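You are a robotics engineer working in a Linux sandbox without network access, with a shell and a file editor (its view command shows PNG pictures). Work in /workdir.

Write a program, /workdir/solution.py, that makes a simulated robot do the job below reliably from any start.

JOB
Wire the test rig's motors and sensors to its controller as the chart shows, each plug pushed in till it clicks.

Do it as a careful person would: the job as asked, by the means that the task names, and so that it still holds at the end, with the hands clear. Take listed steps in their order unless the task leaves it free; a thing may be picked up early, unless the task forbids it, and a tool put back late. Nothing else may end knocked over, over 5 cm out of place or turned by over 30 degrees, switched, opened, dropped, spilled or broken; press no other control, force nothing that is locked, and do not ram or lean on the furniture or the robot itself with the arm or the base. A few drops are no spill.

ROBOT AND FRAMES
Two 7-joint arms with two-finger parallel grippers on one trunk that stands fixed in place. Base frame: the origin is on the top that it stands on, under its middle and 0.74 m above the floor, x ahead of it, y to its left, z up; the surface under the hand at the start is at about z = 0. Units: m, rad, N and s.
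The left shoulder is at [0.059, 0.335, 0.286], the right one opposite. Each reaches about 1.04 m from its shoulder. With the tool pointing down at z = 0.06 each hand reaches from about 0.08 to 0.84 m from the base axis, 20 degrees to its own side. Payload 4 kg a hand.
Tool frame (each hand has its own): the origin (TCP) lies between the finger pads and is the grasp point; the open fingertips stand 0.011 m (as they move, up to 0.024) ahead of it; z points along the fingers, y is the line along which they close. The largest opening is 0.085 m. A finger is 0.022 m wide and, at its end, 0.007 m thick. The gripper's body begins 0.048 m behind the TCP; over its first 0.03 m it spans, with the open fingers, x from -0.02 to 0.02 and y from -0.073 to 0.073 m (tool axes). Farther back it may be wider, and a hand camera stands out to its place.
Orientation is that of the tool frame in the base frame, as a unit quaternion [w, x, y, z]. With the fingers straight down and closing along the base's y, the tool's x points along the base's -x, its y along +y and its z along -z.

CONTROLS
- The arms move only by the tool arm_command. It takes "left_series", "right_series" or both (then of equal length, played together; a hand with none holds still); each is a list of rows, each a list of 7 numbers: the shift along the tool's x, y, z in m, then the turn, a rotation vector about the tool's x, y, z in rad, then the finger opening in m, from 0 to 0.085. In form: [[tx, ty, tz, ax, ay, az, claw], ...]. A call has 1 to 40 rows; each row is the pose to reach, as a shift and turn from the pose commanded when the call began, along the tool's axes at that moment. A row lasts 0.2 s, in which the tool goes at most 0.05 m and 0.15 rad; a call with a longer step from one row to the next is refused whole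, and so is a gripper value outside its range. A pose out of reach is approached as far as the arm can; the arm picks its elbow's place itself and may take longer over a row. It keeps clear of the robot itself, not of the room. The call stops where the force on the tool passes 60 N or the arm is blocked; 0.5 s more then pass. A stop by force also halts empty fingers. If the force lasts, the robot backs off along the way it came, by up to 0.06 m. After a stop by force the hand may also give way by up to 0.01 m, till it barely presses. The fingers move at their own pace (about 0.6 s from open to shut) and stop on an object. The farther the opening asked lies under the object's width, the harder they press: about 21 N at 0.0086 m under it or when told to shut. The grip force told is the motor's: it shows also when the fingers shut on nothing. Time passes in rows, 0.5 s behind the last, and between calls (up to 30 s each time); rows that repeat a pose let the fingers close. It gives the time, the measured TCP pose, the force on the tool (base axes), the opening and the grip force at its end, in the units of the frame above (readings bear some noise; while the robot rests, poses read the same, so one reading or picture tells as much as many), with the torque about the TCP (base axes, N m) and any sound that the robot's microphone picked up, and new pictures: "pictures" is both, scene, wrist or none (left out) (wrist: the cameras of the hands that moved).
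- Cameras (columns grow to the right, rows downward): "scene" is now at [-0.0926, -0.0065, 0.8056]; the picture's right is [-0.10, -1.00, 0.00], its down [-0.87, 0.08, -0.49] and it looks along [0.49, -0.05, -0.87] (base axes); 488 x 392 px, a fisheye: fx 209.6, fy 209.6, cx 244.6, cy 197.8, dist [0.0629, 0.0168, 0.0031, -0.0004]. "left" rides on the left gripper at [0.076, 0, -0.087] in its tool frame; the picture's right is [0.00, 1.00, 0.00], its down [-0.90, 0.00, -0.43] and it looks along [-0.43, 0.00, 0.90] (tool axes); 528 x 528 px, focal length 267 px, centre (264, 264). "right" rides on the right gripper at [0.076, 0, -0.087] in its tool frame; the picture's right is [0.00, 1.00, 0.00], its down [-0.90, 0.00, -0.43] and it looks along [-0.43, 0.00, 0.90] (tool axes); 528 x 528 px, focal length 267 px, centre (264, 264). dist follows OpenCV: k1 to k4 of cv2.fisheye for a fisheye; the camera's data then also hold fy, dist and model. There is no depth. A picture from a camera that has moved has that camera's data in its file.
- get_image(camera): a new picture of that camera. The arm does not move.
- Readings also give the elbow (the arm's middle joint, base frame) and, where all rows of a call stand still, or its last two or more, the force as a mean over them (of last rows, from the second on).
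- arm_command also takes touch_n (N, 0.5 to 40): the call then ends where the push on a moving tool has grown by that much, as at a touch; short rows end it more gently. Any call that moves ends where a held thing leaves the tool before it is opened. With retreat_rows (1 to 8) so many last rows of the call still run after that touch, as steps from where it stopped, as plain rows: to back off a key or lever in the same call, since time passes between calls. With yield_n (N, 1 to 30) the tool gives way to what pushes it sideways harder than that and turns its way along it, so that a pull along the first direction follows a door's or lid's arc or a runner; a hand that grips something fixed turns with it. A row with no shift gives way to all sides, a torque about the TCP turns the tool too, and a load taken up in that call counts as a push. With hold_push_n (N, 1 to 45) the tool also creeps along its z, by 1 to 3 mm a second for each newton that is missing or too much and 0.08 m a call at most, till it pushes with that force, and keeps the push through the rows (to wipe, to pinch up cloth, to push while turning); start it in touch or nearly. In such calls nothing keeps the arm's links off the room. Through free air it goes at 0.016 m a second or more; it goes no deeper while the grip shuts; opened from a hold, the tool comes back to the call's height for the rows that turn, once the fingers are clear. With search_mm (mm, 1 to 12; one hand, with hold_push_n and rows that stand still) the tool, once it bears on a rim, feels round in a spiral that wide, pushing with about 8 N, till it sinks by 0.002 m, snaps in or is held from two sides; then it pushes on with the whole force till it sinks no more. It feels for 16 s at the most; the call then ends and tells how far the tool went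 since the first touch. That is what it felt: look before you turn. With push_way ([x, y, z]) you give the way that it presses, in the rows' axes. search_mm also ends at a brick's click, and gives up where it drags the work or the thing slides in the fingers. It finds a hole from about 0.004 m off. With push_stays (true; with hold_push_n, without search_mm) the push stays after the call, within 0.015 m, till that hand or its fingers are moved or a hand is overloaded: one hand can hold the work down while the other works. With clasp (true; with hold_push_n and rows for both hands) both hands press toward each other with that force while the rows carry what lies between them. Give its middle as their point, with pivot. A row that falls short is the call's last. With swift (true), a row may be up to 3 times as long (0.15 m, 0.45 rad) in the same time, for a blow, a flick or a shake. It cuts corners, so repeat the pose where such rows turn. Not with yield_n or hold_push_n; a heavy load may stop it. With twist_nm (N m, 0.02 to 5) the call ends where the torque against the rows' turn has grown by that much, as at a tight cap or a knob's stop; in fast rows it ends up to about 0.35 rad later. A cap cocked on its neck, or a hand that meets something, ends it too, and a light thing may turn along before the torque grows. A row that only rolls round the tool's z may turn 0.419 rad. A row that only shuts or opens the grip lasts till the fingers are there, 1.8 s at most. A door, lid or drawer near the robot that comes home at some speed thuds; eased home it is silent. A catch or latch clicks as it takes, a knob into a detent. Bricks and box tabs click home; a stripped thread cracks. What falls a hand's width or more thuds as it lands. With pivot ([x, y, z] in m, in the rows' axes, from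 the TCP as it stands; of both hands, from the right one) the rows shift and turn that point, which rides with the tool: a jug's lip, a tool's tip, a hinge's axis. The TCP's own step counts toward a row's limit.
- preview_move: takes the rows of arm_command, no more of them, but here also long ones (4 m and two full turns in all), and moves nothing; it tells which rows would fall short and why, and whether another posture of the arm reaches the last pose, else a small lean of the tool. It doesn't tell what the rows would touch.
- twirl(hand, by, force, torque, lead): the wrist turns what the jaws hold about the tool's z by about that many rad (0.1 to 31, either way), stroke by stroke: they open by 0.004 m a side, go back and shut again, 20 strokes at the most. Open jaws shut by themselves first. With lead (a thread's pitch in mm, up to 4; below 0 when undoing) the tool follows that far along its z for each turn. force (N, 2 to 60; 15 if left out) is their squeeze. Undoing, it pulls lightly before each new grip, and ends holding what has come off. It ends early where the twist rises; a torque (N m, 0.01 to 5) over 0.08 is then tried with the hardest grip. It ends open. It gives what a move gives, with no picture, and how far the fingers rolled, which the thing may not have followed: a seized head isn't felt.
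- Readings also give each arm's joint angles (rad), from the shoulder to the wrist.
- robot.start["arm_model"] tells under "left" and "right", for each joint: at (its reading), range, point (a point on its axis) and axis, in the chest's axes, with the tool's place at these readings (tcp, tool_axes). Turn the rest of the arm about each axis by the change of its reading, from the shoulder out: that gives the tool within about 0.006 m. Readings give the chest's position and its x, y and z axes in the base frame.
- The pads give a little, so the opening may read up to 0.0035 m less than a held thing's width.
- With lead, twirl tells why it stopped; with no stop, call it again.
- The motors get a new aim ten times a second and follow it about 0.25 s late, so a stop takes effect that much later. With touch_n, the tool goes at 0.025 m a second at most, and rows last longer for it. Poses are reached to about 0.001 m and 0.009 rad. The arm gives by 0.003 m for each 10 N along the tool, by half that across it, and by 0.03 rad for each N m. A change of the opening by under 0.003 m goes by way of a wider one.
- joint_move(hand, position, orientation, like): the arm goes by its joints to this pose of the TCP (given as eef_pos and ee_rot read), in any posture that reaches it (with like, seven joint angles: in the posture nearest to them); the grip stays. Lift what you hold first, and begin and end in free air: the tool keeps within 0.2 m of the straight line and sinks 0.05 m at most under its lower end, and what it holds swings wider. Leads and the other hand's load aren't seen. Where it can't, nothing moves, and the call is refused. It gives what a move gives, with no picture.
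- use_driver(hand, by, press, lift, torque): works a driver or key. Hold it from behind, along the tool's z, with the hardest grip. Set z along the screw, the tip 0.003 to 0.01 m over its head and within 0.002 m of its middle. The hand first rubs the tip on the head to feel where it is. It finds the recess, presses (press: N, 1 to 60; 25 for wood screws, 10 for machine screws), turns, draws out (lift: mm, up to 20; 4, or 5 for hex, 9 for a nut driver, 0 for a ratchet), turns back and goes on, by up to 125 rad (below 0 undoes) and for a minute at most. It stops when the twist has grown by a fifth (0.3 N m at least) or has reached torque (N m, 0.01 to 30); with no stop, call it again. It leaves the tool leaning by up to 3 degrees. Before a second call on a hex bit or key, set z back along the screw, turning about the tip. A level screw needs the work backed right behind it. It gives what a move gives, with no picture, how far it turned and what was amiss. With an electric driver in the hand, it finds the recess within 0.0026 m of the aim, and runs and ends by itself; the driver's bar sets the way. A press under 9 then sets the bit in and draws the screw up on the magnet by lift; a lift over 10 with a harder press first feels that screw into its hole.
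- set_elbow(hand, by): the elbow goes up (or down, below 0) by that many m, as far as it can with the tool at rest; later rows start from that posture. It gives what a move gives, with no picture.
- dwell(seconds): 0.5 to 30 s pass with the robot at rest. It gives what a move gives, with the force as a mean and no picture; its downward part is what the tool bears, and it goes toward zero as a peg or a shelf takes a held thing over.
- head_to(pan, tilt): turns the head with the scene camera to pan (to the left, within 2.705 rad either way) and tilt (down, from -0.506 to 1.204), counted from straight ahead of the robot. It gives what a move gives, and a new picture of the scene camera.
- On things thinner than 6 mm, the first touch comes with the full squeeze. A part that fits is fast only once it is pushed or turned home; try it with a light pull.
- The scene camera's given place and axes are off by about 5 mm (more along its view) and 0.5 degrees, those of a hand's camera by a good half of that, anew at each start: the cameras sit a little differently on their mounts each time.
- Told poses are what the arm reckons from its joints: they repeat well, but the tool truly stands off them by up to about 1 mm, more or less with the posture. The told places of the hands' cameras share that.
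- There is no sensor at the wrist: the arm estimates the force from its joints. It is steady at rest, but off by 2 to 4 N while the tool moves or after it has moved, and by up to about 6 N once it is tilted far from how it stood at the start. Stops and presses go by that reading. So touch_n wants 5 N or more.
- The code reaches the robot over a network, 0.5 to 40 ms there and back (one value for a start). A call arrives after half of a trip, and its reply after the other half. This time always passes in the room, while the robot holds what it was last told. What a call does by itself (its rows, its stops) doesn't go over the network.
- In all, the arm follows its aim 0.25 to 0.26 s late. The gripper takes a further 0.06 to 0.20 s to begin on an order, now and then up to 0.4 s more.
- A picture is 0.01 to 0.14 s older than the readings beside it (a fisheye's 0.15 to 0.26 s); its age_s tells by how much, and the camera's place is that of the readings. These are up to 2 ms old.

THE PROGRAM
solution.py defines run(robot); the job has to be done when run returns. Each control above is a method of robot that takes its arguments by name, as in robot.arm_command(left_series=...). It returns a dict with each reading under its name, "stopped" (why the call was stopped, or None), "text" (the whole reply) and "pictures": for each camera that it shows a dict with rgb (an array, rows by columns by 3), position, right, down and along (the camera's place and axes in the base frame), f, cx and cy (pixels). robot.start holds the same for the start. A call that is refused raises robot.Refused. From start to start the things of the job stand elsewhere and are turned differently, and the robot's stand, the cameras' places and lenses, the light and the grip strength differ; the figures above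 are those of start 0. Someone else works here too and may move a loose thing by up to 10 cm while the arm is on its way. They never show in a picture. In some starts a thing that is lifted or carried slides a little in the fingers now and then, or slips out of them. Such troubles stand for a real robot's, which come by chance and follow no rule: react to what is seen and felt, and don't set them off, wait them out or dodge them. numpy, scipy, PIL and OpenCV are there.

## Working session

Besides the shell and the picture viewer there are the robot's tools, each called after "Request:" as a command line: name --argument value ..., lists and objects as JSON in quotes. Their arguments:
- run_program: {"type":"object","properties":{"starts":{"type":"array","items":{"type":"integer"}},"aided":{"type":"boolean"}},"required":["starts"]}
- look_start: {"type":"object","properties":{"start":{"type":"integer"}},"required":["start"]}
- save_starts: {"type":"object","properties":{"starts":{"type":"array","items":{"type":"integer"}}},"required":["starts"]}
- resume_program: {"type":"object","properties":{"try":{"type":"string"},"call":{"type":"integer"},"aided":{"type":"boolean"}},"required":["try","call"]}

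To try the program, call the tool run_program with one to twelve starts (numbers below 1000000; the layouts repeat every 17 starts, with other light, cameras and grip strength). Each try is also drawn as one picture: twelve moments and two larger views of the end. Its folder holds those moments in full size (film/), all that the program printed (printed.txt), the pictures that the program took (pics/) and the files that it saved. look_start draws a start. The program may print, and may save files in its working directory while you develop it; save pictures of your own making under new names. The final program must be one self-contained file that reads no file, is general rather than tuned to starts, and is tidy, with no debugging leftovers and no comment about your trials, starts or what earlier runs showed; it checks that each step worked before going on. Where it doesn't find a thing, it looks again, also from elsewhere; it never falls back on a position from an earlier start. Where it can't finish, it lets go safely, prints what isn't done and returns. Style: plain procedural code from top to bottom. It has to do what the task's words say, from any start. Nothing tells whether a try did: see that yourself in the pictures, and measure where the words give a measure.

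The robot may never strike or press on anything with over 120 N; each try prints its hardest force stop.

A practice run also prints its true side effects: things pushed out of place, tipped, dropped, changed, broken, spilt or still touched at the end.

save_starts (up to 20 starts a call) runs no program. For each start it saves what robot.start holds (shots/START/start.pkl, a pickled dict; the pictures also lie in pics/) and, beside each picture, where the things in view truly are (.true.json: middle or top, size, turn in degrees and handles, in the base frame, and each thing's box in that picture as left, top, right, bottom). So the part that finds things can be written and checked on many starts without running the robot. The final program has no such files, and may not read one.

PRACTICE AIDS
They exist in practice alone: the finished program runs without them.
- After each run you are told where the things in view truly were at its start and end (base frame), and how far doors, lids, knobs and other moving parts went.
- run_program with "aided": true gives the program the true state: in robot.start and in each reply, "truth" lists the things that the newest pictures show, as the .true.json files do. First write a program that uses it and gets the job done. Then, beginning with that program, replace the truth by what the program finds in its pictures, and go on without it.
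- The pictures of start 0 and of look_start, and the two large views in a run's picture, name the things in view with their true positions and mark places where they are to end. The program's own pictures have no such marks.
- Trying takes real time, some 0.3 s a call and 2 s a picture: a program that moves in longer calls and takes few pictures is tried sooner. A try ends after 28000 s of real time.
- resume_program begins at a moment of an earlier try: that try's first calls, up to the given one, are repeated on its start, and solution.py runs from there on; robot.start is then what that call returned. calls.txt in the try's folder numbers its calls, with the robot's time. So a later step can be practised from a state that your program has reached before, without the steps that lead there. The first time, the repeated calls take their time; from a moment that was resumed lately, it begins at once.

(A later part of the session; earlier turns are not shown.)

```bash
cd /workdir && sed -n 420,700p src/f_skills.py
```

```text
    let_go(hand, RELEASE_GAP)
    return clicked or not any(each is socket for each, _ in empty_sockets([socket["left"]])) and press_again(socket)


def righting_plan(scene, plan):
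    """For a held plug that lies rolled, a plan that tips it flat or leans the hand to meet it, each way in turn; or None."""
    hand, (position, axes) = plan["hand"], pose(plan["hand"])
    for way in (state["rolled_way"], -state["rolled_way"]):
        trial = dict(plan, roll=0.33 * way)
        if on_its_side(hand):
            trial.update(action="shift", held=dict(plan["held"], by="boot"), pitch=0.0, tipping=way * TIPPING_ROLL)
            trial["roll"] = -0.22 * way * can_take(hand, trial["held"], 0.0, -0.22 * way)
            trial["spot"] = clear_spot(scene, trial)[1]
            if not (trial["spot"] and would_reach(hand, [(position + 0.04 * UP, axes), laying_pose(trial, trial["spot"])])):
                continue
        if can_take(hand, trial["held"], trial["pitch"], trial["roll"]):
            log("righting", way, on_its_side(hand))
            state["rolled_way"] = -way
            return trial
    return None


def regrip(scene, plan, grips):
    let_go(plan["hand"], GRIPS["body"]["opening"])
    return carry_out(scene, plan, grips - 1)


def carry_out(scene, plan, grips=2):
    """Take the plan's plug and insert or shift it, gripping anew if it sits badly. Give the step that failed, or None."""
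    hand, pitch, roll, by = plan["hand"], plan["pitch"], plan["roll"], grip_of(plan["held"])
    held = look_closely(hand, plan["held"], pitch, roll)
    if held is None or not close_on(hand, *grasp_pose(held, pitch, roll)):
        return by
    log("gap", gap(hand), "tips", (pose(hand)[0] + TIP * pose(hand)[1][:, 2])[2])
    plan = dict(plan, held=held)
    if grips > 1 and by == "body" and holds_plug(hand) and (on_its_side(hand) or gap(hand) > 0.019):
        righting = righting_plan(scene, plan)
        if righting:
            return regrip(scene, righting, grips)
    if not GRIPS[by]["holds"][0] < gap(hand) < GRIPS[by]["holds"][1] + 0.006 * abs(roll):
        let_go(hand, GRIPS[by]["opening"])
        return by
    if plan["action"] == "insert":
        hold = hold_of(hand, held)
        if fit_to_insert(hand, hold, plan["socket"]):
            plan["socket"]["filled"] = insert(plan, hold)
            return None if plan["socket"]["filled"] else "insert"
        droop = np.arctan2(hold["nose"][2], -hold["nose"][0]) - pitch
        log("unfit hold", droop)
        if grips > 1 and droop > 0.05 and can_take(hand, held, pitch - droop, roll):
            return regrip(scene, dict(plan, pitch=pitch - droop), grips)
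        plan["spot"] = clear_spot(scene, plan)[1]
        if plan["spot"] is None:
            let_go(hand, GRIPS[by]["opening"])
            return by
    return None if shift(plan) else "shift"


def press_again(socket):
    """Grip a plug that stands in its socket and press it. Tell whether it clicked; if it never has, lay it down."""
    for hand, pitch in ((hand, pitch) for pitch in PITCHES for hand in state["hands"] if can_insert(hand, socket, pitch)):
        position, axes = carrying_pose(seat(socket, 0.003), pitch)
        if bring(hand, position + 0.06 * UP, axes, RELEASE_GAP) and close_on(hand, position, axes):
            hold = hold_of(hand, seat(socket, 0.003), False)
            loose = short_of(hand, hold, socket) > 0.004
            clicked = gap(hand) > 0.014 and (press(hand, hold, socket, 0.007) or loose and press_home(hand, hold, socket, False))
            if clicked or socket["filled"]:
                let_go(hand, RELEASE_GAP)
            else:
                put_back(hand, grasp_pose(seat(socket, 0.09), pitch))
            return clicked
    return False


# ---------------------------------------------------------------- the job

def ready_hands():
    """Bring both arms into their working posture, and find each camera's mount."""
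    for hand in sorted(HANDS, key=lambda each: -SIDE[each] * pose(each)[0][1]):
        move(hand, [(np.array([0.42, 0.24 * SIDE[hand], 0.42]), tool())], grip=OPEN)
    for hand in HANDS:
        first = look(hand)
        take_posture(hand)
        state["mount"][hand] = find_mount([first, look(hand)])


def view_from(position, axes):
    """A picture from a pose, by the hand that reaches it, the one that is at work if it can."""
    for hand in sorted(state["hands"], key=lambda each: round(pose(each)[0][2], 1) + 0.01 * SIDE[each] * position[1]):
        if within_reach(hand, position, axes) and bring(hand, position, axes, OPEN):
            return [look(hand)]
    return []


def find_rig():
    for x, y, z in ((0.21, 0.02, 0.42), (0.21, 0.15, 0.46), (0.21, -0.15, 0.46), (0.30, 0.0, 0.50)):
        for view in view_from(np.array([x, y, z]), tool()):
            state["rig"] = find_board(view)
            if state["rig"]:
                return True
    return False


def views_of_sockets(lefts):
    return [view for left in lefts for view in view_from(rig_point(-0.05, left, 0.13), tool(state["rig"]["yaw"], 0.35))]


def read_job():
    """Find the rig's sockets and pair them as the chart shows, looking from more places till both agree."""
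    charts, views = [], []
    for lefts, ahead, pitch in (((0.18, 0.0, -0.18), 0.12, 0.5), ((0.24, 0.08, -0.08, -0.24), 0.10, 0.65),
                                ((0.13, -0.13), 0.16, 0.4)):
        if not find_rig():
            continue
        charts += [read_chart(view) for view in view_from(rig_point(ahead, 0, 0.36), tool(state["rig"]["yaw"], pitch))]
        views += views_of_sockets(lefts)
        state["sockets"] = [dict(socket, filled=False, known=[]) for socket in read_sockets(views)]
        state["pairs"] = max((pair_up(state["sockets"], chart) for chart in charts), key=len, default=[])
        if state["pairs"]:
            return True
    return False


def empty_sockets(lefts):
    """Look at the sockets from close by. Give those that are empty, each with where it was seen."""
    found = []
    for view in views_of_sockets(lefts):
        for seen in see_sockets(view):
            ahead, left, _ = rig_coordinates(seen["at"])
            socket = min(state["sockets"], key=lambda each: abs(each["left"] - left))
            if np.hypot(ahead, left - socket["left"]) < 0.012:
                log("empty", socket["left"], socket["filled"], ahead, left - socket["left"])
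                found.append((socket, seen["at"]))
    return found


def inspect_sockets():
    """Note which sockets are empty, and correct the rig's place by them. After a pop, find the plug that gave."""
    popped, state["popped"] = state["popped"], False
    for socket, mouth in empty_sockets((0.18, 0.0, -0.18)):
        popped = popped and not socket["filled"]
        socket["filled"] = False
        track_rig(socket, mouth)
    for socket in state["sockets"]:
        if popped and socket["filled"]:
            popped = not press_again(socket)


def check_rig(view):
    """If the rig stands elsewhere than it was last seen, take its new place. Tell whether it shows."""
    board = find_board(view)
    if board is None:
        return False
    ends = board["middle"] + np.outer([-0.5, 0.5], RIG_LENGTH * leftward(board["yaw"]))
    ahead, left, _ = rig_coordinates(ends)
    log("board", ahead * 1000, left.mean() * 1000)
    if abs(ahead).max() > 0.01 or abs(left.mean()) > 0.01:
        state["rig"] = board
        inspect_sockets()
    return True


def survey_table():
    """Look down on the table, from more places till the rig and all loose plugs show."""
    scenes, rig_shows = [], False
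    for ahead, left, z in ((-0.135, 0, 0.35), (-0.12, 0, 0.47), (-0.135, 0.15, 0.37), (-0.135, -0.15, 0.37)):
        position = rig_point(ahead, left, z)
        position[:2] = np.clip(position[:2], [0.19, -0.22], [0.4, 0.22])
        for view in view_from(position, tool()):
            if not rig_shows and check_rig(view):
                scenes, rig_shows = [], True
            patch = table_map(view, rig_point(-0.14, 0, 0), (0.23, 0.52), 0.0015, BODY[2] / 2)
            seated = [seat(socket)["at"] for socket in state["sockets"] if socket["filled"]]
            plugs = [plug for plug in find_plugs(patch)
                     if all(np.linalg.norm(at_height(view, plug["at"], SOCKET_Z) - at) > 0.014 for at in seated)]
            loose = len(state["sockets"]) - len(seated)
            log("survey", len(plugs), "of", loose)
            scenes.append({"patch": patch, "plugs": plugs[:loose], "missing": len(plugs) < loose})
            if rig_shows and len(plugs) >= loose:
                return scenes[-1]
    return max(scenes, key=lambda scene: len(scene["plugs"]), default=None)


def lift_rig_off(plug):
    """If the rig's end stands on this plug's cable, lift that end and set it down just behind the cable."""
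    ahead, left, _ = rig_coordinates(beside(plug, -np.linspace(0.02, 0.15, 27)))
    under = ahead[(abs(left) < RIG_LENGTH / 2) & (ahead > 0.002)]
    side = np.sign(left[0])
    if not len(under) or abs(rig_coordinates(plug["at"])[1]) < RIG_LENGTH / 2:
        return False
    last, inner = [socket["left"] for socket in sorted(state["sockets"], key=lambda each: -side * each["left"])[:2]]
    back, yaw, opening = min(under[0] + 0.018, 0.08), state["rig"]["yaw"], 0.78 * abs(last - inner)
    position, axes = rig_point(0.035, last, RIG_HEIGHT + 0.002), tool(yaw)
    log("lift rig", back, opening)
    for hand in sorted(state["hands"], key=lambda each: -side * SIDE[each]):
        if within_reach(hand, position, axes) and bring(hand, position + 0.06 * UP, axes, opening):
            if close_on(hand, position, axes) and gap(hand) > 0.6 * opening:
                end = position + back * heading(yaw), tool(yaw - side * back / RIG_LENGTH)
                log("rig gap", gap(hand))
                move(hand, [(position + 0.014 * UP, axes), (end[0] + 0.014 * UP, end[1]), end], step=0.003, rest=1)
            let_go(hand, opening)
            return True
    return False


def prepare():
    """Read the job, and see to it that the rig stands on none of the leads."""
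    for _ in range(3):
        if not read_job():
            return False
        scene = survey_table()
        if scene is None or not any(lift_rig_off(plug) for plug in scene["plugs"]):
            break
    return True


def all_filled():
    return all(socket["filled"] for socket in state["sockets"])


def wire():
    """Insert or shift one plug after another, till all sockets are seen to be filled or nothing helps."""
    for _ in range(90):
        if state["popped"] or all_filled() or state["stuck"] % 6 == 5:
            inspect_sockets()
        if all_filled() or state["stuck"] > 24:
            return
        scene = survey_table()
        plan = scene and choose_plan(scene, list_tasks(scene))
        if plan is None:
            log("NO PLAN")
            state["stuck"] += 3
            continue
        log("PLAN", plan["action"], plan["hand"], plan["held"], "p", plan["pitch"], "r", plan["roll"], "socket", plan["socket"]["left"], "cost", plan["cost"], plan["certain"], plan.get("spot"))
        (plan["anchor"] or plan["socket"])["known"] = plan["known"]
        failed = carry_out(scene, plan)
        state.update(stuck=state["stuck"] + 1, doubts=state["doubts"] + (not plan["certain"]))
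        if failed:
            state["failures"].append((plan["held"]["at"], failed))
        elif plan["socket"]["filled"]:
            state.update(stuck=0, doubts=0)
            if plan["anchor"]:
                plan["anchor"]["known"] = plan["socket"]["known"] = []


def clear_hands():
    """Set down whatever a hand still holds, and park both hands."""
    for hand in HANDS:
        if state["grip"][hand] == 0.0:
            position, axes = pose(hand)
            put_down(hand, position * [1, 1, 0] + (TIP + GRIPS["body"]["z"]) * UP, axes, RELEASE_GAP)
        park(hand)


def report():
    if not state["pairs"]:
        print("Not done: the rig's sockets and the chart could not be read.")
    for number, pair in enumerate(state["pairs"], 1):
        if not all(socket["filled"] for socket in pair):
            print(f"Not done: the lead for row {number} of the chart is not plugged in at both ends.")


def run(robot):
    chest = np.array(robot.start["chest position"], float)
    state.clear()
    state.update(robot=robot, last=robot.start, grip={hand: OPEN for hand in HANDS}, mount={hand: CAMERA for hand in HANDS},
                 shoulder={hand: chest + [0.06, 0.333 * SIDE[hand], 0.0] for hand in HANDS},
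                 hands=list(HANDS), sockets=[], pairs=[], failures=[], doubts=0, stuck=0, rolled_way=1, popped=False)
    try:
        ready_hands()
        if prepare():
            wire()
    except robot.Refused as refusal:
        print("Stopped, as the robot refused a call:", refusal)
    clear_hands()
    report()
```

```bash
cd /workdir && cat src/b_camera.py src/c_rig.py
```

```text
# ---------------------------------------------------------------- cameras

def project(view, points):
    """Pixel (column, row) of points, with pixel middles at whole numbers."""
    local = (np.asarray(points, float) - view["position"]) @ view["axes"].T
    return view["f"] * local[..., :2] / np.maximum(local[..., 2:], 1e-3) + view["centre"]


def at_height(view, points, z):
    """Slide points along their sight lines to the height z."""
    rays = np.asarray(points, float) - view["position"]
    return view["position"] + rays * ((z - view["position"][2]) / rays[..., 2])[..., None]


def sample(view, points):
    """Colours seen at a 2-D array of points, and whether each lies in the picture short of the fingertips."""
    pixels = project(view, points).astype(np.float32)
    colours = cv2.remap(view["rgb"], pixels[..., 0], pixels[..., 1], cv2.INTER_LINEAR)
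    free = (pixels.min(-1) >= 0) & (pixels[..., 0] <= view["rgb"].shape[1] - 1) & (pixels[..., 1] < view["tip_row"])
    return colours, free


def grid(origin, first, first_steps, second, second_steps):
    return origin + first_steps[:, None, None] * first + second_steps[None, :, None] * second


def look(hand):
    """Take a picture with a hand's camera, and place the camera by the hand's pose."""
    picture = state["robot"].get_image(camera=hand)["pictures"][hand]
    position, axes = pose(hand)
    view = {"rgb": picture["rgb"].astype(np.float32), "f": picture["f"],
            "centre": np.array([picture["cx"], picture["cy"]]) - 0.5,
            "axes": np.array([picture["right"], picture["down"], picture["along"]], float),
            "position": position + axes @ state["mount"][hand], "tcp": position, "tool": axes}
    ahead = TIP - (TIP - 0.011) * (gap(hand) / OPEN) ** 2
    view["tip_row"] = project(view, position + axes @ [0.011, 0.0, ahead])[1] - 3
    return view


def find_mount(views):
    """The camera's place on the hand, from the edges of the open fingers in its pictures."""
    light = np.max([view["rgb"].mean(2) for view in views], 0)
    light = cv2.GaussianBlur(np.minimum(light, np.median(light[:250])), (0, 0), 0.7)
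    edge, outward = [], []
    for side in (-1, 1):
        for t in np.linspace(0, 1, 10):
            edge += [[-0.011, side * OPEN / 2, -0.018 + 0.026 * t], [-0.009 + 0.016 * t, side * OPEN / 2, 0.011],
                     [0.011, side * (OPEN / 2 + 0.002 + 0.005 * t), 0.011]]
            outward += [[0, -side, 0], [0, -side, 0], [0, 0, 1]]
    edge, outward = np.array(edge), np.array(outward, float)
    camera = dict(views[0], position=np.zeros(3), axes=views[0]["axes"] @ views[0]["tool"])
    mount = CAMERA + EDGE_BIAS
    for step, n, width in ((0.001, 8, 0.0012), (0.0003, 4, 0.0006), (0.0001, 4, 0.0005)):
        trials = mount + step * (np.indices([2 * n + 1] * 3).reshape(3, -1).T - n)
        out, inside = (project(camera, edge + s * width * outward - trials[:, None]).T[::-1] for s in (1, -1))
        contrast = map_coordinates(light, out, order=1) - map_coordinates(light, inside, order=1)
        mount = trials[np.sqrt(np.clip(contrast, 0, None)).sum(0).argmax()]
    return mount - EDGE_BIAS


def hidden_by_posts(view, points):
    """Whether the posts that the arms stand on hide these points."""
    rays = (points - view["position"])[..., :2]
    hidden = np.zeros(points.shape[:-1], bool)
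    for shoulder in state["shoulder"].values():
        post = (shoulder - view["position"])[:2]
        nearest = np.clip(rays @ post / (np.sum(rays ** 2, -1) + 1e-9), 0, 1)[..., None] * rays
        hidden |= np.linalg.norm(nearest - post, axis=-1) < POST_RADIUS
    return hidden


def table_map(view, middle, half, cell, z, yaw=0.0):
    """A patch of the table from above: how dark and how blue each cell is against the bare table."""
    steps = [np.arange(-round(h / cell), round(h / cell) + 1) * cell for h in half]
    points = grid(np.array([middle[0], middle[1], z]), heading(yaw), steps[0], leftward(yaw), steps[1])
    colours, seen = sample(view, points)
    colours, seen, on_table = colours + 2.0, seen & ~hidden_by_posts(view, points), ~hidden_by_rig(view, points)
    open_table = seen & on_table
    ground = np.median(colours[open_table if open_table.any() else ~open_table], 0)
    small = (max(2, int(half[1] / 0.003)), max(2, int(half[0] / 0.003)))
    for spread, low, high in ((0.07, 0.6, 1.4), (0.045, 0.8, 1.2), (0.035, 0.88, 1.12)):
        ratio = colours / ground
        light = ratio.mean(2)
        bare = open_table & (light > low) & (light < high) & (np.ptp(ratio, axis=2) < spread * light + 0.02)
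        weighted = np.dstack([colours, np.ones_like(light)]) * bare[..., None]
        weighted = cv2.resize(weighted.astype(np.float32), small, interpolation=cv2.INTER_AREA)
        weighted = cv2.GaussianBlur(weighted, (0, 0), 2.0) + 0.01 * cv2.GaussianBlur(weighted, (0, 0), 10)
        weighted = cv2.resize(weighted, light.shape[::-1])
        ground = (weighted[..., :3] + 1e-6 * ground) / (weighted[..., 3:] + 1e-6)
    ratio = (colours / ground).astype(np.float32)
    light = ratio.mean(2)
    return {"view": view, "points": points, "cell": cell, "yaw": yaw, "unseen": on_table & ~seen, "open": open_table,
            "light": np.where(seen, light, 1), "dark": np.clip((0.78 - light) / 0.38, 0, 1) * seen,
            "blue": np.clip(ratio[..., 2] - ratio[..., 0], -0.08, 0.25) * seen}


# ---------------------------------------------------------------- the rig and the chart

def rig_point(ahead, left, z):
    """A point given from the middle of the rig's front face."""
    rig = state["rig"]
    return rig["middle"] + ahead * heading(rig["yaw"]) + left * leftward(rig["yaw"]) + z * UP


def rig_coordinates(points):
    rig = state["rig"]
    offset = np.asarray(points) - rig["middle"]
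    return offset @ heading(rig["yaw"]), offset @ leftward(rig["yaw"]), offset[..., 2]


def track_rig(socket, mouth):
    """Correct the rig's place by where one of its sockets was seen."""
    ahead, left, _ = rig_coordinates(mouth)
    lever = socket["left"] / (RIG_LENGTH / 2)
    shift = ahead / (1 + lever ** 2)
    state["rig"] = {"middle": rig_point(shift, left - socket["left"], 0),
                    "yaw": state["rig"]["yaw"] - shift * lever / (RIG_LENGTH / 2)}


def hidden_by_rig(view, points):
    hidden = np.zeros(points.shape[:-1], bool)
    for z in (0.0, 0.03, RIG_HEIGHT):
        ahead, left, _ = rig_coordinates(at_height(view, points, z))
        hidden |= (ahead > -0.003) & (ahead < 0.25) & (abs(left) < RIG_LENGTH / 2)
    return hidden


def find_board(view):
    """Middle and yaw of the front edge of the rig's wooden board, or None."""
    cell = 0.002
    xs, ys = np.arange(0.15, 0.62, cell), np.arange(-0.6, 0.6, cell) + view["position"][1]
    colours, seen = sample(view, grid(0.004 * UP, heading(0), xs, leftward(0), ys))
    warmth = np.log((colours[..., 0] + 8) / (colours[..., 2] + 8))
    lit = seen & (colours[..., 0] > 0.3 * np.median(colours[seen, 0]))
    wood = np.clip((warmth - np.median(warmth[seen]) - 0.08) / 0.2, 0, 1) * lit
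    wood = cv2.GaussianBlur(wood.astype(np.float32), (0, 0), 0.7)
    rows, columns = np.indices(wood.shape, np.float32)
    best = (0.0,)
    for slope in np.arange(-0.4, 0.4, 0.004, np.float32):
        level = cv2.remap(wood, columns, rows + slope * (columns - len(ys) / 2), cv2.INTER_LINEAR)
        share = cv2.blur(level, (int(RIG_LENGTH / cell), 1), borderType=cv2.BORDER_CONSTANT)
        rise = share[5:] - 2 * share[2:-3] - share[1:-4] - share[:-5]
        if rise.max() > best[0]:
            best = (rise.max(), float(slope), *np.unravel_index(rise.argmax(), rise.shape), level)
    if best[0] < 0.1:
        return None
    _, slope, edge, middle, level = best
    along = np.flatnonzero(median_filter(level[edge + 3:edge + 8].max(0), 3) > 0.4)
    ends = along[abs(along - middle) * cell < 0.6 * RIG_LENGTH][[0, -1]]
    if abs(np.ptp(ends) * cell * np.hypot(1, slope) - RIG_LENGTH) > 0.03:
        return None
    x = xs[0] + cell * (edge + 2 + slope * (ends.mean() - len(ys) / 2))
    return {"middle": np.array([x, ys[0] + cell * ends.mean(), 0.0]), "yaw": -np.arctan(slope)}


def face_patch(view, left, half, low, high, cell=0.0005):
    """The rig's front as seen square on, rows from the top down and columns from the left."""
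    heights, lefts = np.arange(high, low, -cell), left + np.arange(half, -half, -cell)
    points = grid(rig_point(0, 0, 0), UP, heights, leftward(state["rig"]["yaw"]), lefts)
    return (*sample(view, points), points)


def box_mean(image, width, height, right=0, down=0):
    return np.roll(cv2.blur(image, (width, height)), (-down, -right), (0, 1))


def socket_response(colours):
    """How much each cell of a face patch looks like the middle of a socket: a dark oblong in an even band."""
    light = np.log(colours.mean(2) + 4)
    inside = box_mean(light, 25, 17)
    quarters = np.max([box_mean(light, 7, 5, dx, dy) for dx in (-6, 0, 6) for dy in (-3, 3)], 0)
    sides = np.array([box_mean(light, 5, 13, -17), box_mean(light, 5, 13, 17),
                      box_mean(light, 21, 5, 0, -13), box_mean(light, 21, 5, 0, 13)])
    return sides.mean(0) - inside, sides.min(0) - quarters - 0.5 * abs(sides[0] - sides[1])


def see_sockets(view):
    """The empty sockets in a picture, each with the colour of its stripe and the label over it."""
    colours, seen, points = face_patch(view, rig_coordinates(view["position"])[1], 0.17, 0.005, 0.065)
    contrast, solid = socket_response(colours)
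    whole = box_mean(seen.astype(np.float32), 61, 41) > 0.99
    peaks = (contrast == maximum_filter(contrast, 31)) & (solid > 0.15) & whole
    found = []
    for point in points[peaks & (abs(points[..., 2] - SOCKET_Z) < 0.013)]:
        found.append({"at": at_height(view, point, SOCKET_Z), "view": view})
    return found


def glyph(ink):
    """The biggest mark in a patch, brought to one size."""
    count, labels, stats, _ = cv2.connectedComponentsWithStats((ink > (ink.max() + np.median(ink)) / 2).astype(np.uint8))
    if count < 2:
        return np.zeros(400)
    mark = 1 + stats[1:, 4].argmax()
    x, y, w, h = stats[mark, :4]
    shape = cv2.resize((labels == mark)[y:y + h, x:x + w].astype(np.float32), (20, 20), interpolation=cv2.INTER_AREA)
    shape = cv2.GaussianBlur(shape, (0, 0), 1.0).ravel()
    shape -= shape.mean()
    return shape / (np.linalg.norm(shape) + 1e-9)


def hue_of(colour, white):
    """A colour's place in the colour circle, its length being the saturation."""
    r, g, b = np.moveaxis(colour / white, -1, 0)
    return np.stack([r - (g + b) / 2, 0.866 * (g - b)], -1) / (np.maximum(np.maximum(r, g), b)[..., None] + 1e-6)


def read_sockets(views):
    """Set the rig's place from close pictures, and list its sockets from left to right."""
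    found = [socket for view in views for socket in see_sockets(view)]
    if len(found) < 4:
        return []
    ahead, left, _ = rig_coordinates(np.array([socket["at"] for socket in found]))
    lines = [np.polyfit(left[[i, j]], ahead[[i, j]], 1) for i in range(len(left)) for j in range(len(left))
             if left[i] - left[j] > 0.1] or [np.array([0.0, np.median(ahead)])]
    in_line = max((abs(np.polyval(line, left) - ahead) < 0.003 for line in lines), key=np.sum)
    slope, shift = np.polyfit(left[in_line], ahead[in_line], 1)
    state["rig"] = {"middle": rig_point(shift, 0, 0), "yaw": state["rig"]["yaw"] - np.arctan(slope)}
    sockets = []
    for socket in sorted((s for s, good in zip(found, in_line) if good),
                         key=lambda s: np.linalg.norm(s["at"] - s["view"]["position"])):
        left = rig_coordinates(socket["at"])[1]
        if any(abs(left - known["left"]) < 0.015 for known in sockets):
            continue
        label = face_patch(socket["view"], left, 0.013, 0.0505, 0.0705)[0]
        stripe = face_patch(socket["view"], left, 0.013, 0.044, 0.054)[0].mean(1)
        hues = hue_of(stripe, np.percentile(label, 75, (0, 1)))
        sockets.append({"left": left, "hue": hues[np.linalg.norm(hues, axis=1).argmax()],
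                        "glyph": glyph(-label.mean(2))})
    return sorted(sockets, key=lambda socket: -socket["left"])


def read_chart(view):
    """The chart's rows from the top down: the port's mark on a dark tile, and the colour it leads to."""
    image = np.ascontiguousarray(view["rgb"][int(view["tip_row"]) + 8::-1, ::-1])
    light = image.mean(2)
    paper = np.median(image[light > np.percentile(light, 70)], 0)
    hues = hue_of(cv2.GaussianBlur(image, (0, 0), 0.8), paper)
    vivid = (np.linalg.norm(hues, axis=2) > 0.4) & (image.max(2) > 0.2 * paper.max())
    inked = ((light < 0.55 * paper.mean()) & ~vivid).astype(np.uint8)
    outlines = cv2.findContours(inked, cv2.RETR_EXTERNAL, cv2.CHAIN_APPROX_SIMPLE)[0]
    blocks = []
    for mask in (vivid.astype(np.uint8), cv2.drawContours(inked, outlines, -1, 1, -1)):
        mask = cv2.morphologyEx(mask, cv2.MORPH_OPEN, np.ones((9, 9), np.uint8))
        _, _, stats, middles = cv2.connectedComponentsWithStats(mask)
        blocks.append([(m, s[2], s[3]) for s, m in zip(stats[1:], middles[1:]) if s[4] > 0.7 * s[2] * s[3]])
    rows = []
    for (x, y), width, height in blocks[0]:
        tiles = [(abs(m[1] - y), *m, w, h) for m, w, h in blocks[1] if 2 * width < x - m[0] < 7 * width
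                 and w > 1.3 * h and 0.7 < h / height < 1.4 and abs(m[1] - y) < 0.6 * height]
        if tiles and 0.6 < width / height < 1.7:
            rows.append({"hue": hues[int(y) - 2:int(y) + 3, int(x) - 2:int(x) + 3].mean((0, 1)), "tile": min(tiles)[1:]})
    columns = [[entry for entry in rows if abs(entry["tile"][0] - x) < w and 0.75 < entry["tile"][2] / w < 1.33]
               for x, _, w, _ in (entry["tile"] for entry in rows)]
    rows = sorted(max(columns, key=len, default=[]), key=lambda entry: entry["tile"][1])
    if len(rows) < 2:
        return []
    lean = np.polyfit([entry["tile"][1] for entry in rows], [entry["tile"][0] for entry in rows], 1)[0]
    for entry in rows:
        x, y, w, h = entry.pop("tile")
        down, right = np.meshgrid(np.linspace(-0.41, 0.41, 48) * h, np.linspace(-0.3, 0.3, 48) * w, indexing="ij")
        entry["glyph"] = glyph(map_coordinates(light, [y + down, x + right + lean * down], order=1))
    return rows


def pair_up(sockets, chart):
    """The (device, port) sockets that the chart's rows join, or [] if chart and rig don't agree."""
    if not chart or len(sockets) != 2 * len(chart):
        return []
    vivid = np.median([np.linalg.norm(socket["hue"]) for socket in sockets])
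    devices = [socket for socket in sockets if np.linalg.norm(socket["hue"]) > vivid]
    ports = [socket for socket in sockets if np.linalg.norm(socket["hue"]) <= vivid]
    apart = np.array([[abs(np.angle(complex(*entry["hue"]) / complex(*device["hue"]))) for device in devices]
                      for entry in chart])
    alike = np.array([[entry["glyph"] @ port["glyph"] for port in ports] for entry in chart])
    rows, by_colour = linear_sum_assignment(apart ** 2)
    _, by_mark = linear_sum_assignment(-alike - 0.1 * np.eye(len(chart)))
    if apart[rows, by_colour].max() > 0.5:
        return []
    return [(devices[d], ports[p]) for d, p in zip(by_colour, by_mark)]
```

```bash
cd /workdir && cat src/d_leads.py src/dev.py build.sh
```

```text
# ---------------------------------------------------------------- plugs and cables

def read_map(patch, layer, points, beyond=0.0):
    """Values of a table map's layer where the camera sees these points."""
    offset = at_height(patch["view"], points, patch["points"][0, 0, 2]) - patch["points"][0, 0]
    cells = np.stack([offset @ heading(patch["yaw"]), offset @ leftward(patch["yaw"])]) / patch["cell"]
    image = patch[layer] if isinstance(layer, str) else layer
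    return map_coordinates(image.astype(np.float32, copy=False), cells, order=1, cval=beyond)


def beside(plug, ahead, left=0.0, z=None):
    """Points given from a plug's middle, along its nose and to its left."""
    points = plug["at"] + np.multiply.outer(ahead, heading(plug["yaw"])) + np.multiply.outer(left, leftward(plug["yaw"]))
    return points if z is None else points * [1, 1, 0] + np.multiply.outer(z, UP)


def paleness(patch):
    """How much each cell looks like a plug's body, which is lighter and bluer than the table."""
    pale = 0.65 * np.clip(patch["blue"] / 0.12, -0.2, 1) + 0.35 * np.clip((patch["light"] - 1) / 0.2, 0, 1)
    return (pale * (1 - patch["dark"])).astype(np.float32)


def fit_plug(patch, pale, plug):
    """Sharpen a plug's place and yaw by its body's outline and its black boot."""
    sight = (plug["at"] - patch["view"]["position"]) / (patch["view"]["position"][2] - plug["at"][2])
    slant = sight @ heading(plug["yaw"])
    boot = min(BOOT_RADIUS * slant, BODY[2] / 2 * slant) - BODY[0] / 2
    width = BODY[1] / 2 + BODY[2] / 2 * abs(sight @ leftward(plug["yaw"]))
    rim = max(0.001, patch["cell"])
    marks = []
    for side in (-1, 1):
        for along in np.linspace(-0.007, 0.009, 5):
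            marks += [(along, side * (width - rim), 1, 0), (along, side * (width + rim), -1, 0)]
        marks += [(boot + rim, side * 0.001, 0, -2), (boot - rim, side * 0.001, 0, 2), (boot + 0.004, side * 0.003, 1, -1)]
        for along in np.linspace(-0.004, -0.014, 5):
            marks += [(boot + along, side * 0.0008, 0, 0.6), (boot + along, side * 0.0045, 0, -0.3)]
    ahead, left, by_pale, by_dark = np.array(marks).T
    best = np.array([*plug["at"][:2], plug["yaw"]])
    for step, turn, n in ((0.0012, 0.06, 5), (0.0003, 0.015, 3)):
        trials = best + (np.indices([2 * n + 1] * 3).reshape(3, -1).T - n) * [step, step, turn]
        cos, sin = np.cos(trials[:, 2:]), np.sin(trials[:, 2:])
        points = np.stack([trials[:, :1] + ahead * cos - left * sin, trials[:, 1:2] + ahead * sin + left * cos,
                           np.full((len(trials), len(marks)), plug["at"][2])], -1)
        best = trials[(read_map(patch, pale, points) @ by_pale + read_map(patch, "dark", points) @ by_dark).argmax()]
    return dict(plug, at=np.array([best[0], best[1], plug["at"][2]]), yaw=wrap(best[2]))


def find_plugs(patch):
    """The plugs that lie on a patch of the table: middle of the body, yaw of the nose, and how sure each is."""
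    pale, cell = paleness(patch), patch["cell"]
    reach = int(0.026 / cell)
    rows, columns = np.mgrid[-reach:reach + 1, -reach:reach + 1] * cell
    turns = np.arange(0, 2 * np.pi, np.pi / 16)
    scores = []
    for turn in turns:
        ahead, left = rows * np.cos(turn) + columns * np.sin(turn), abs(columns * np.cos(turn) - rows * np.sin(turn))
        body = (abs(ahead) < 0.011) & (left < 0.0065)
        round_it = (left > 0.0105) & (left < 0.0155) & (abs(ahead) < 0.012) | (abs(ahead + 0.02) < 0.003) & (left < 0.009)
        boot = (abs(ahead + 0.02) < 0.005) & (left < 0.002)
        bodily = cv2.filter2D(pale, -1, (body / body.sum() - round_it / round_it.sum()).astype(np.float32))
        booted = cv2.filter2D(patch["dark"].astype(np.float32), -1, (boot / boot.sum()).astype(np.float32))
        scores.append(np.clip(bodily, 0, 1) * np.sqrt(np.clip(booted, 0, 1)))
    score, turn = np.max(scores, 0) * patch["open"], turns[np.argmax(scores, 0)]
    plugs = []
    for i, j in sorted(np.argwhere((score == maximum_filter(score, 5)) & (score > 0.45)), key=lambda c: -score[tuple(c)]):
        plug = {"at": patch["points"][i, j], "yaw": wrap(turn[i, j] + patch["yaw"]), "sure": float(score[i, j])}
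        if all(np.linalg.norm(plug["at"] - beside(known, np.array([0.0, 0.012])), axis=1).min() > 0.0135 for known in plugs):
            plugs.append(fit_plug(patch, pale, plug))
    return plugs


def cable_height(start_z, s):
    """Height of a cable s m on from a boot at start_z."""
    droop = 0.04 + 3.0 * max(start_z - BODY[2] / 2, 0.0)
    return 0.0025 + (start_z - 0.0025) * (1 + np.cos(np.pi * min(s / droop, 1.0))) / 2


def cable_layer(patch, plugs):
    """Where a cable may run: dark lines, beneath the plugs and out of sight."""
    dark = patch["dark"].astype(np.float32)
    wide = cv2.morphologyEx(dark, cv2.MORPH_OPEN, np.ones([int(0.016 / patch["cell"])] * 2, np.uint8))
    layer = cv2.GaussianBlur(dark - 0.6 * wide, (0, 0), 0.0009 / patch["cell"])
    crest = patch["open"] & (layer > 0.3) & (layer > 0.85 * maximum_filter(layer, 3))
    layer = np.clip(layer / (np.percentile(layer[crest], 15) if crest.any() else 1), 0, 1)
    layer[patch["unseen"]] = 0.55
    for plug in plugs:
        offset = patch["points"] - at_height(patch["view"], beside(plug, 0.005), patch["points"][0, 0, 2])
        under = (abs(offset @ heading(plug["yaw"])) < 0.021) & (abs(offset @ leftward(plug["yaw"])) < 0.011)
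        layer[under] = np.maximum(layer[under], 0.6)
    return layer


def way_back(history, index):
    """The points of the way that ends at this index of a search's last step."""
    way = []
    for points, parents in history[::-1]:
        way.append(points[index])
        index = parents[index]
    return np.array(way[::-1])


def trace(patch, layer, start, ends):
    """Follow the cable from a plug's boot. Give the cost and way to each of the ends, and the likeliest way of all."""
    step, boot = 0.005, -BODY[0] / 2 - BOOT
    bends = np.array([-0.36, -0.24, -0.14, -0.065, 0, 0.065, 0.14, 0.24, 0.36])
    at, yaw = np.tile(beside(start, boot), (3, 1)), start["yaw"] + np.pi + np.array([-0.15, 0.0, 0.15])
    cost, history = np.zeros(3), []
    best = [(NO_WAY, None)] * len(ends)
    for count in range(1, int((CABLE + 0.05) / step)):
        parents = np.repeat(np.arange(len(at)), len(bends))
        bend = np.tile(bends, len(at))
        z = cable_height(start["at"][2], count * step)
        yaw = yaw[parents] + bend
        run = np.sqrt(step ** 2 - (z - at[0, 2]) ** 2)
        at = np.stack([at[parents, 0] + run * np.cos(yaw), at[parents, 1] + run * np.sin(yaw), np.full(len(yaw), z)], 1)
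        cost = cost[parents] + 1.2 * (1 - read_map(patch, layer, at)) ** 2 + (bend / 0.55) ** 2
        order = np.argsort(cost)
        order = order[cost[order] < cost[order[0]] + 7]
        cells = np.round(at[order, :2] / 0.0015) @ [1e6, 1e3] + np.round(wrap(yaw[order]) / 0.1)
        keep = order[np.sort(np.unique(cells, return_index=True)[1])[:1500]]
        at, yaw, cost = at[keep], yaw[keep], cost[keep]
        history.append((at, parents[keep]))
        if count * step < CABLE - 0.05:
            continue
        for k, end in enumerate(ends):
            miss = at_height(patch["view"], at, end["at"][2]) - beside(end, boot)
            ahead, left = miss @ heading(end["yaw"]), miss @ leftward(end["yaw"])
            spread = 0.009 + 0.2 * (start["at"][2] + end["at"][2] - BODY[2])
            total = (cost + (left / 0.004) ** 2 + (ahead / 0.008) ** 2 + (wrap(yaw - end["yaw"]) / 0.5) ** 2
                     + 0.5 * ((count * step - ahead - CABLE) / spread) ** 2)
            if total.min() < best[k][0]:
                best[k] = (total.min(), way_back(history, total.argmin()))
    return best, way_back(history[:int(CABLE / step)], 0)


def matchings(indices):
    """All ways to put these in pairs; with an odd count, one stays single."""
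    if len(indices) < 2:
        return [[]]
    ways = matchings(indices[1:]) if len(indices) % 2 else []
    for other in indices[1:]:
        rest = [index for index in indices[1:] if index != other]
        ways += [[(indices[0], other)] + more for more in matchings(rest)]
    return ways


# ======================= development harness (not part of the final program)
import pickle as _pk, time as _tm, traceback as _tb, sys as _sys
_REC = []
_LOG = []
def _strip(r):
    o = {k: v for k, v in r.items() if k != 'pictures'}
    o['pictures'] = {c: {k: v for k, v in p.items() if k != 'rgb'} for c, p in (r.get('pictures') or {}).items()}
    return o
class _Proxy:
    def __init__(s, robot):
        s._r = robot; s.start = robot.start; s.Refused = robot.Refused
        _REC.append(('start', {}, _strip(robot.start)))
    def __getattr__(s, name):
        f = getattr(s._r, name)
        def call(**kw):
            try: r = f(**kw)
            except s._r.Refused as e:
                _REC.append((name, kw, {'refused': str(e)})); _LOG.append('#%d REFUSED %s %s' % (len(_REC) - 1, name, e)); raise
            _REC.append((name, kw, _strip(r))); s.last_text = r['text'][-250:].replace('\n', ' ')
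            std = ('stops so far', 'clock', 'left_', 'right_', 'chest', 'head pan', 'left joints allow', 'right joints allow', 'picture', 'truth')
            ex = [l for l in r['text'].split('\n') if l and not l.startswith(std)]
            if name not in ('get_image', 'preview_move') and (ex or r.get('stopped')): _LOG.append('#%d %s stopped=%s | %s' % (len(_REC) - 1, name, r.get('stopped'), ' | '.join(ex)[:300]))
            return r
        return call
def _fmt(v):
    if isinstance(v, np.ndarray): return np.array2string(v, precision=4, suppress_small=True, max_line_width=400).replace('\n', '') if v.size < 10 else 'arr%s' % (v.shape,)
    if isinstance(v, (float, np.floating)): return '%.4f' % v
    if isinstance(v, dict): return 'pic' if 'rgb' in v else '{' + ' '.join('%s:%s' % (k, _fmt(x)) for k, x in v.items()) + '}'
    if isinstance(v, (list, tuple)): return '[' + ', '.join(_fmt(x) for x in v[:12]) + ']'
    return str(v)
def log(*a):
    _LOG.append('#%d t%.0f ' % (len(_REC) - 1, state.get('last', {}).get('clock', 0)) + ' '.join(_fmt(x) for x in a))
def _watch(name):
    f = globals()[name]
    def g(*a, **k):
        r = f(*a, **k); log(name, _fmt(list(a))[:160], '->', _fmt(r)[:700]); return r
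    globals()[name] = g
for _n in globals().get('_WATCH', ()):
    if _n in globals(): _watch(_n)
_run = run
def run(robot):
    t0 = _tm.time()
    try:
        _p = _Proxy(robot); _run(_p)
        if state['pairs']: view_from(rig_point(-0.13, 0, 0.35), tool()); clear_hands()
    except Exception:
        _LOG.append(_tb.format_exc()); print(_tb.format_exc()[-600:])
    log('real time', _tm.time() - t0, 'cpu', _tm.process_time())
    _pk.dump(_REC, open('rec.pkl', 'wb')); open('log.txt', 'w').write('\n'.join(_LOG) + '\n')
#!/bin/bash
# main.py = final form (no log lines); solution.py = with logs + recording harness. "./build.sh final" installs main.py.
cd /workdir
cat src/a_motion.py src/b_camera.py src/c_rig.py src/d_leads.py src/e_plan.py src/f_skills.py > tmp/full.py
grep -v '^ *log(' tmp/full.py > main.py
python -c "import main"
if [ "$1" = final ]; then cp main.py solution.py; else
(cat tmp/full.py; echo "_WATCH=('find_mount','press_again')"; cat src/dev.py; [ -n "$1" ] && cat "$1") > solution.py
fi
python -c "import solution"
```

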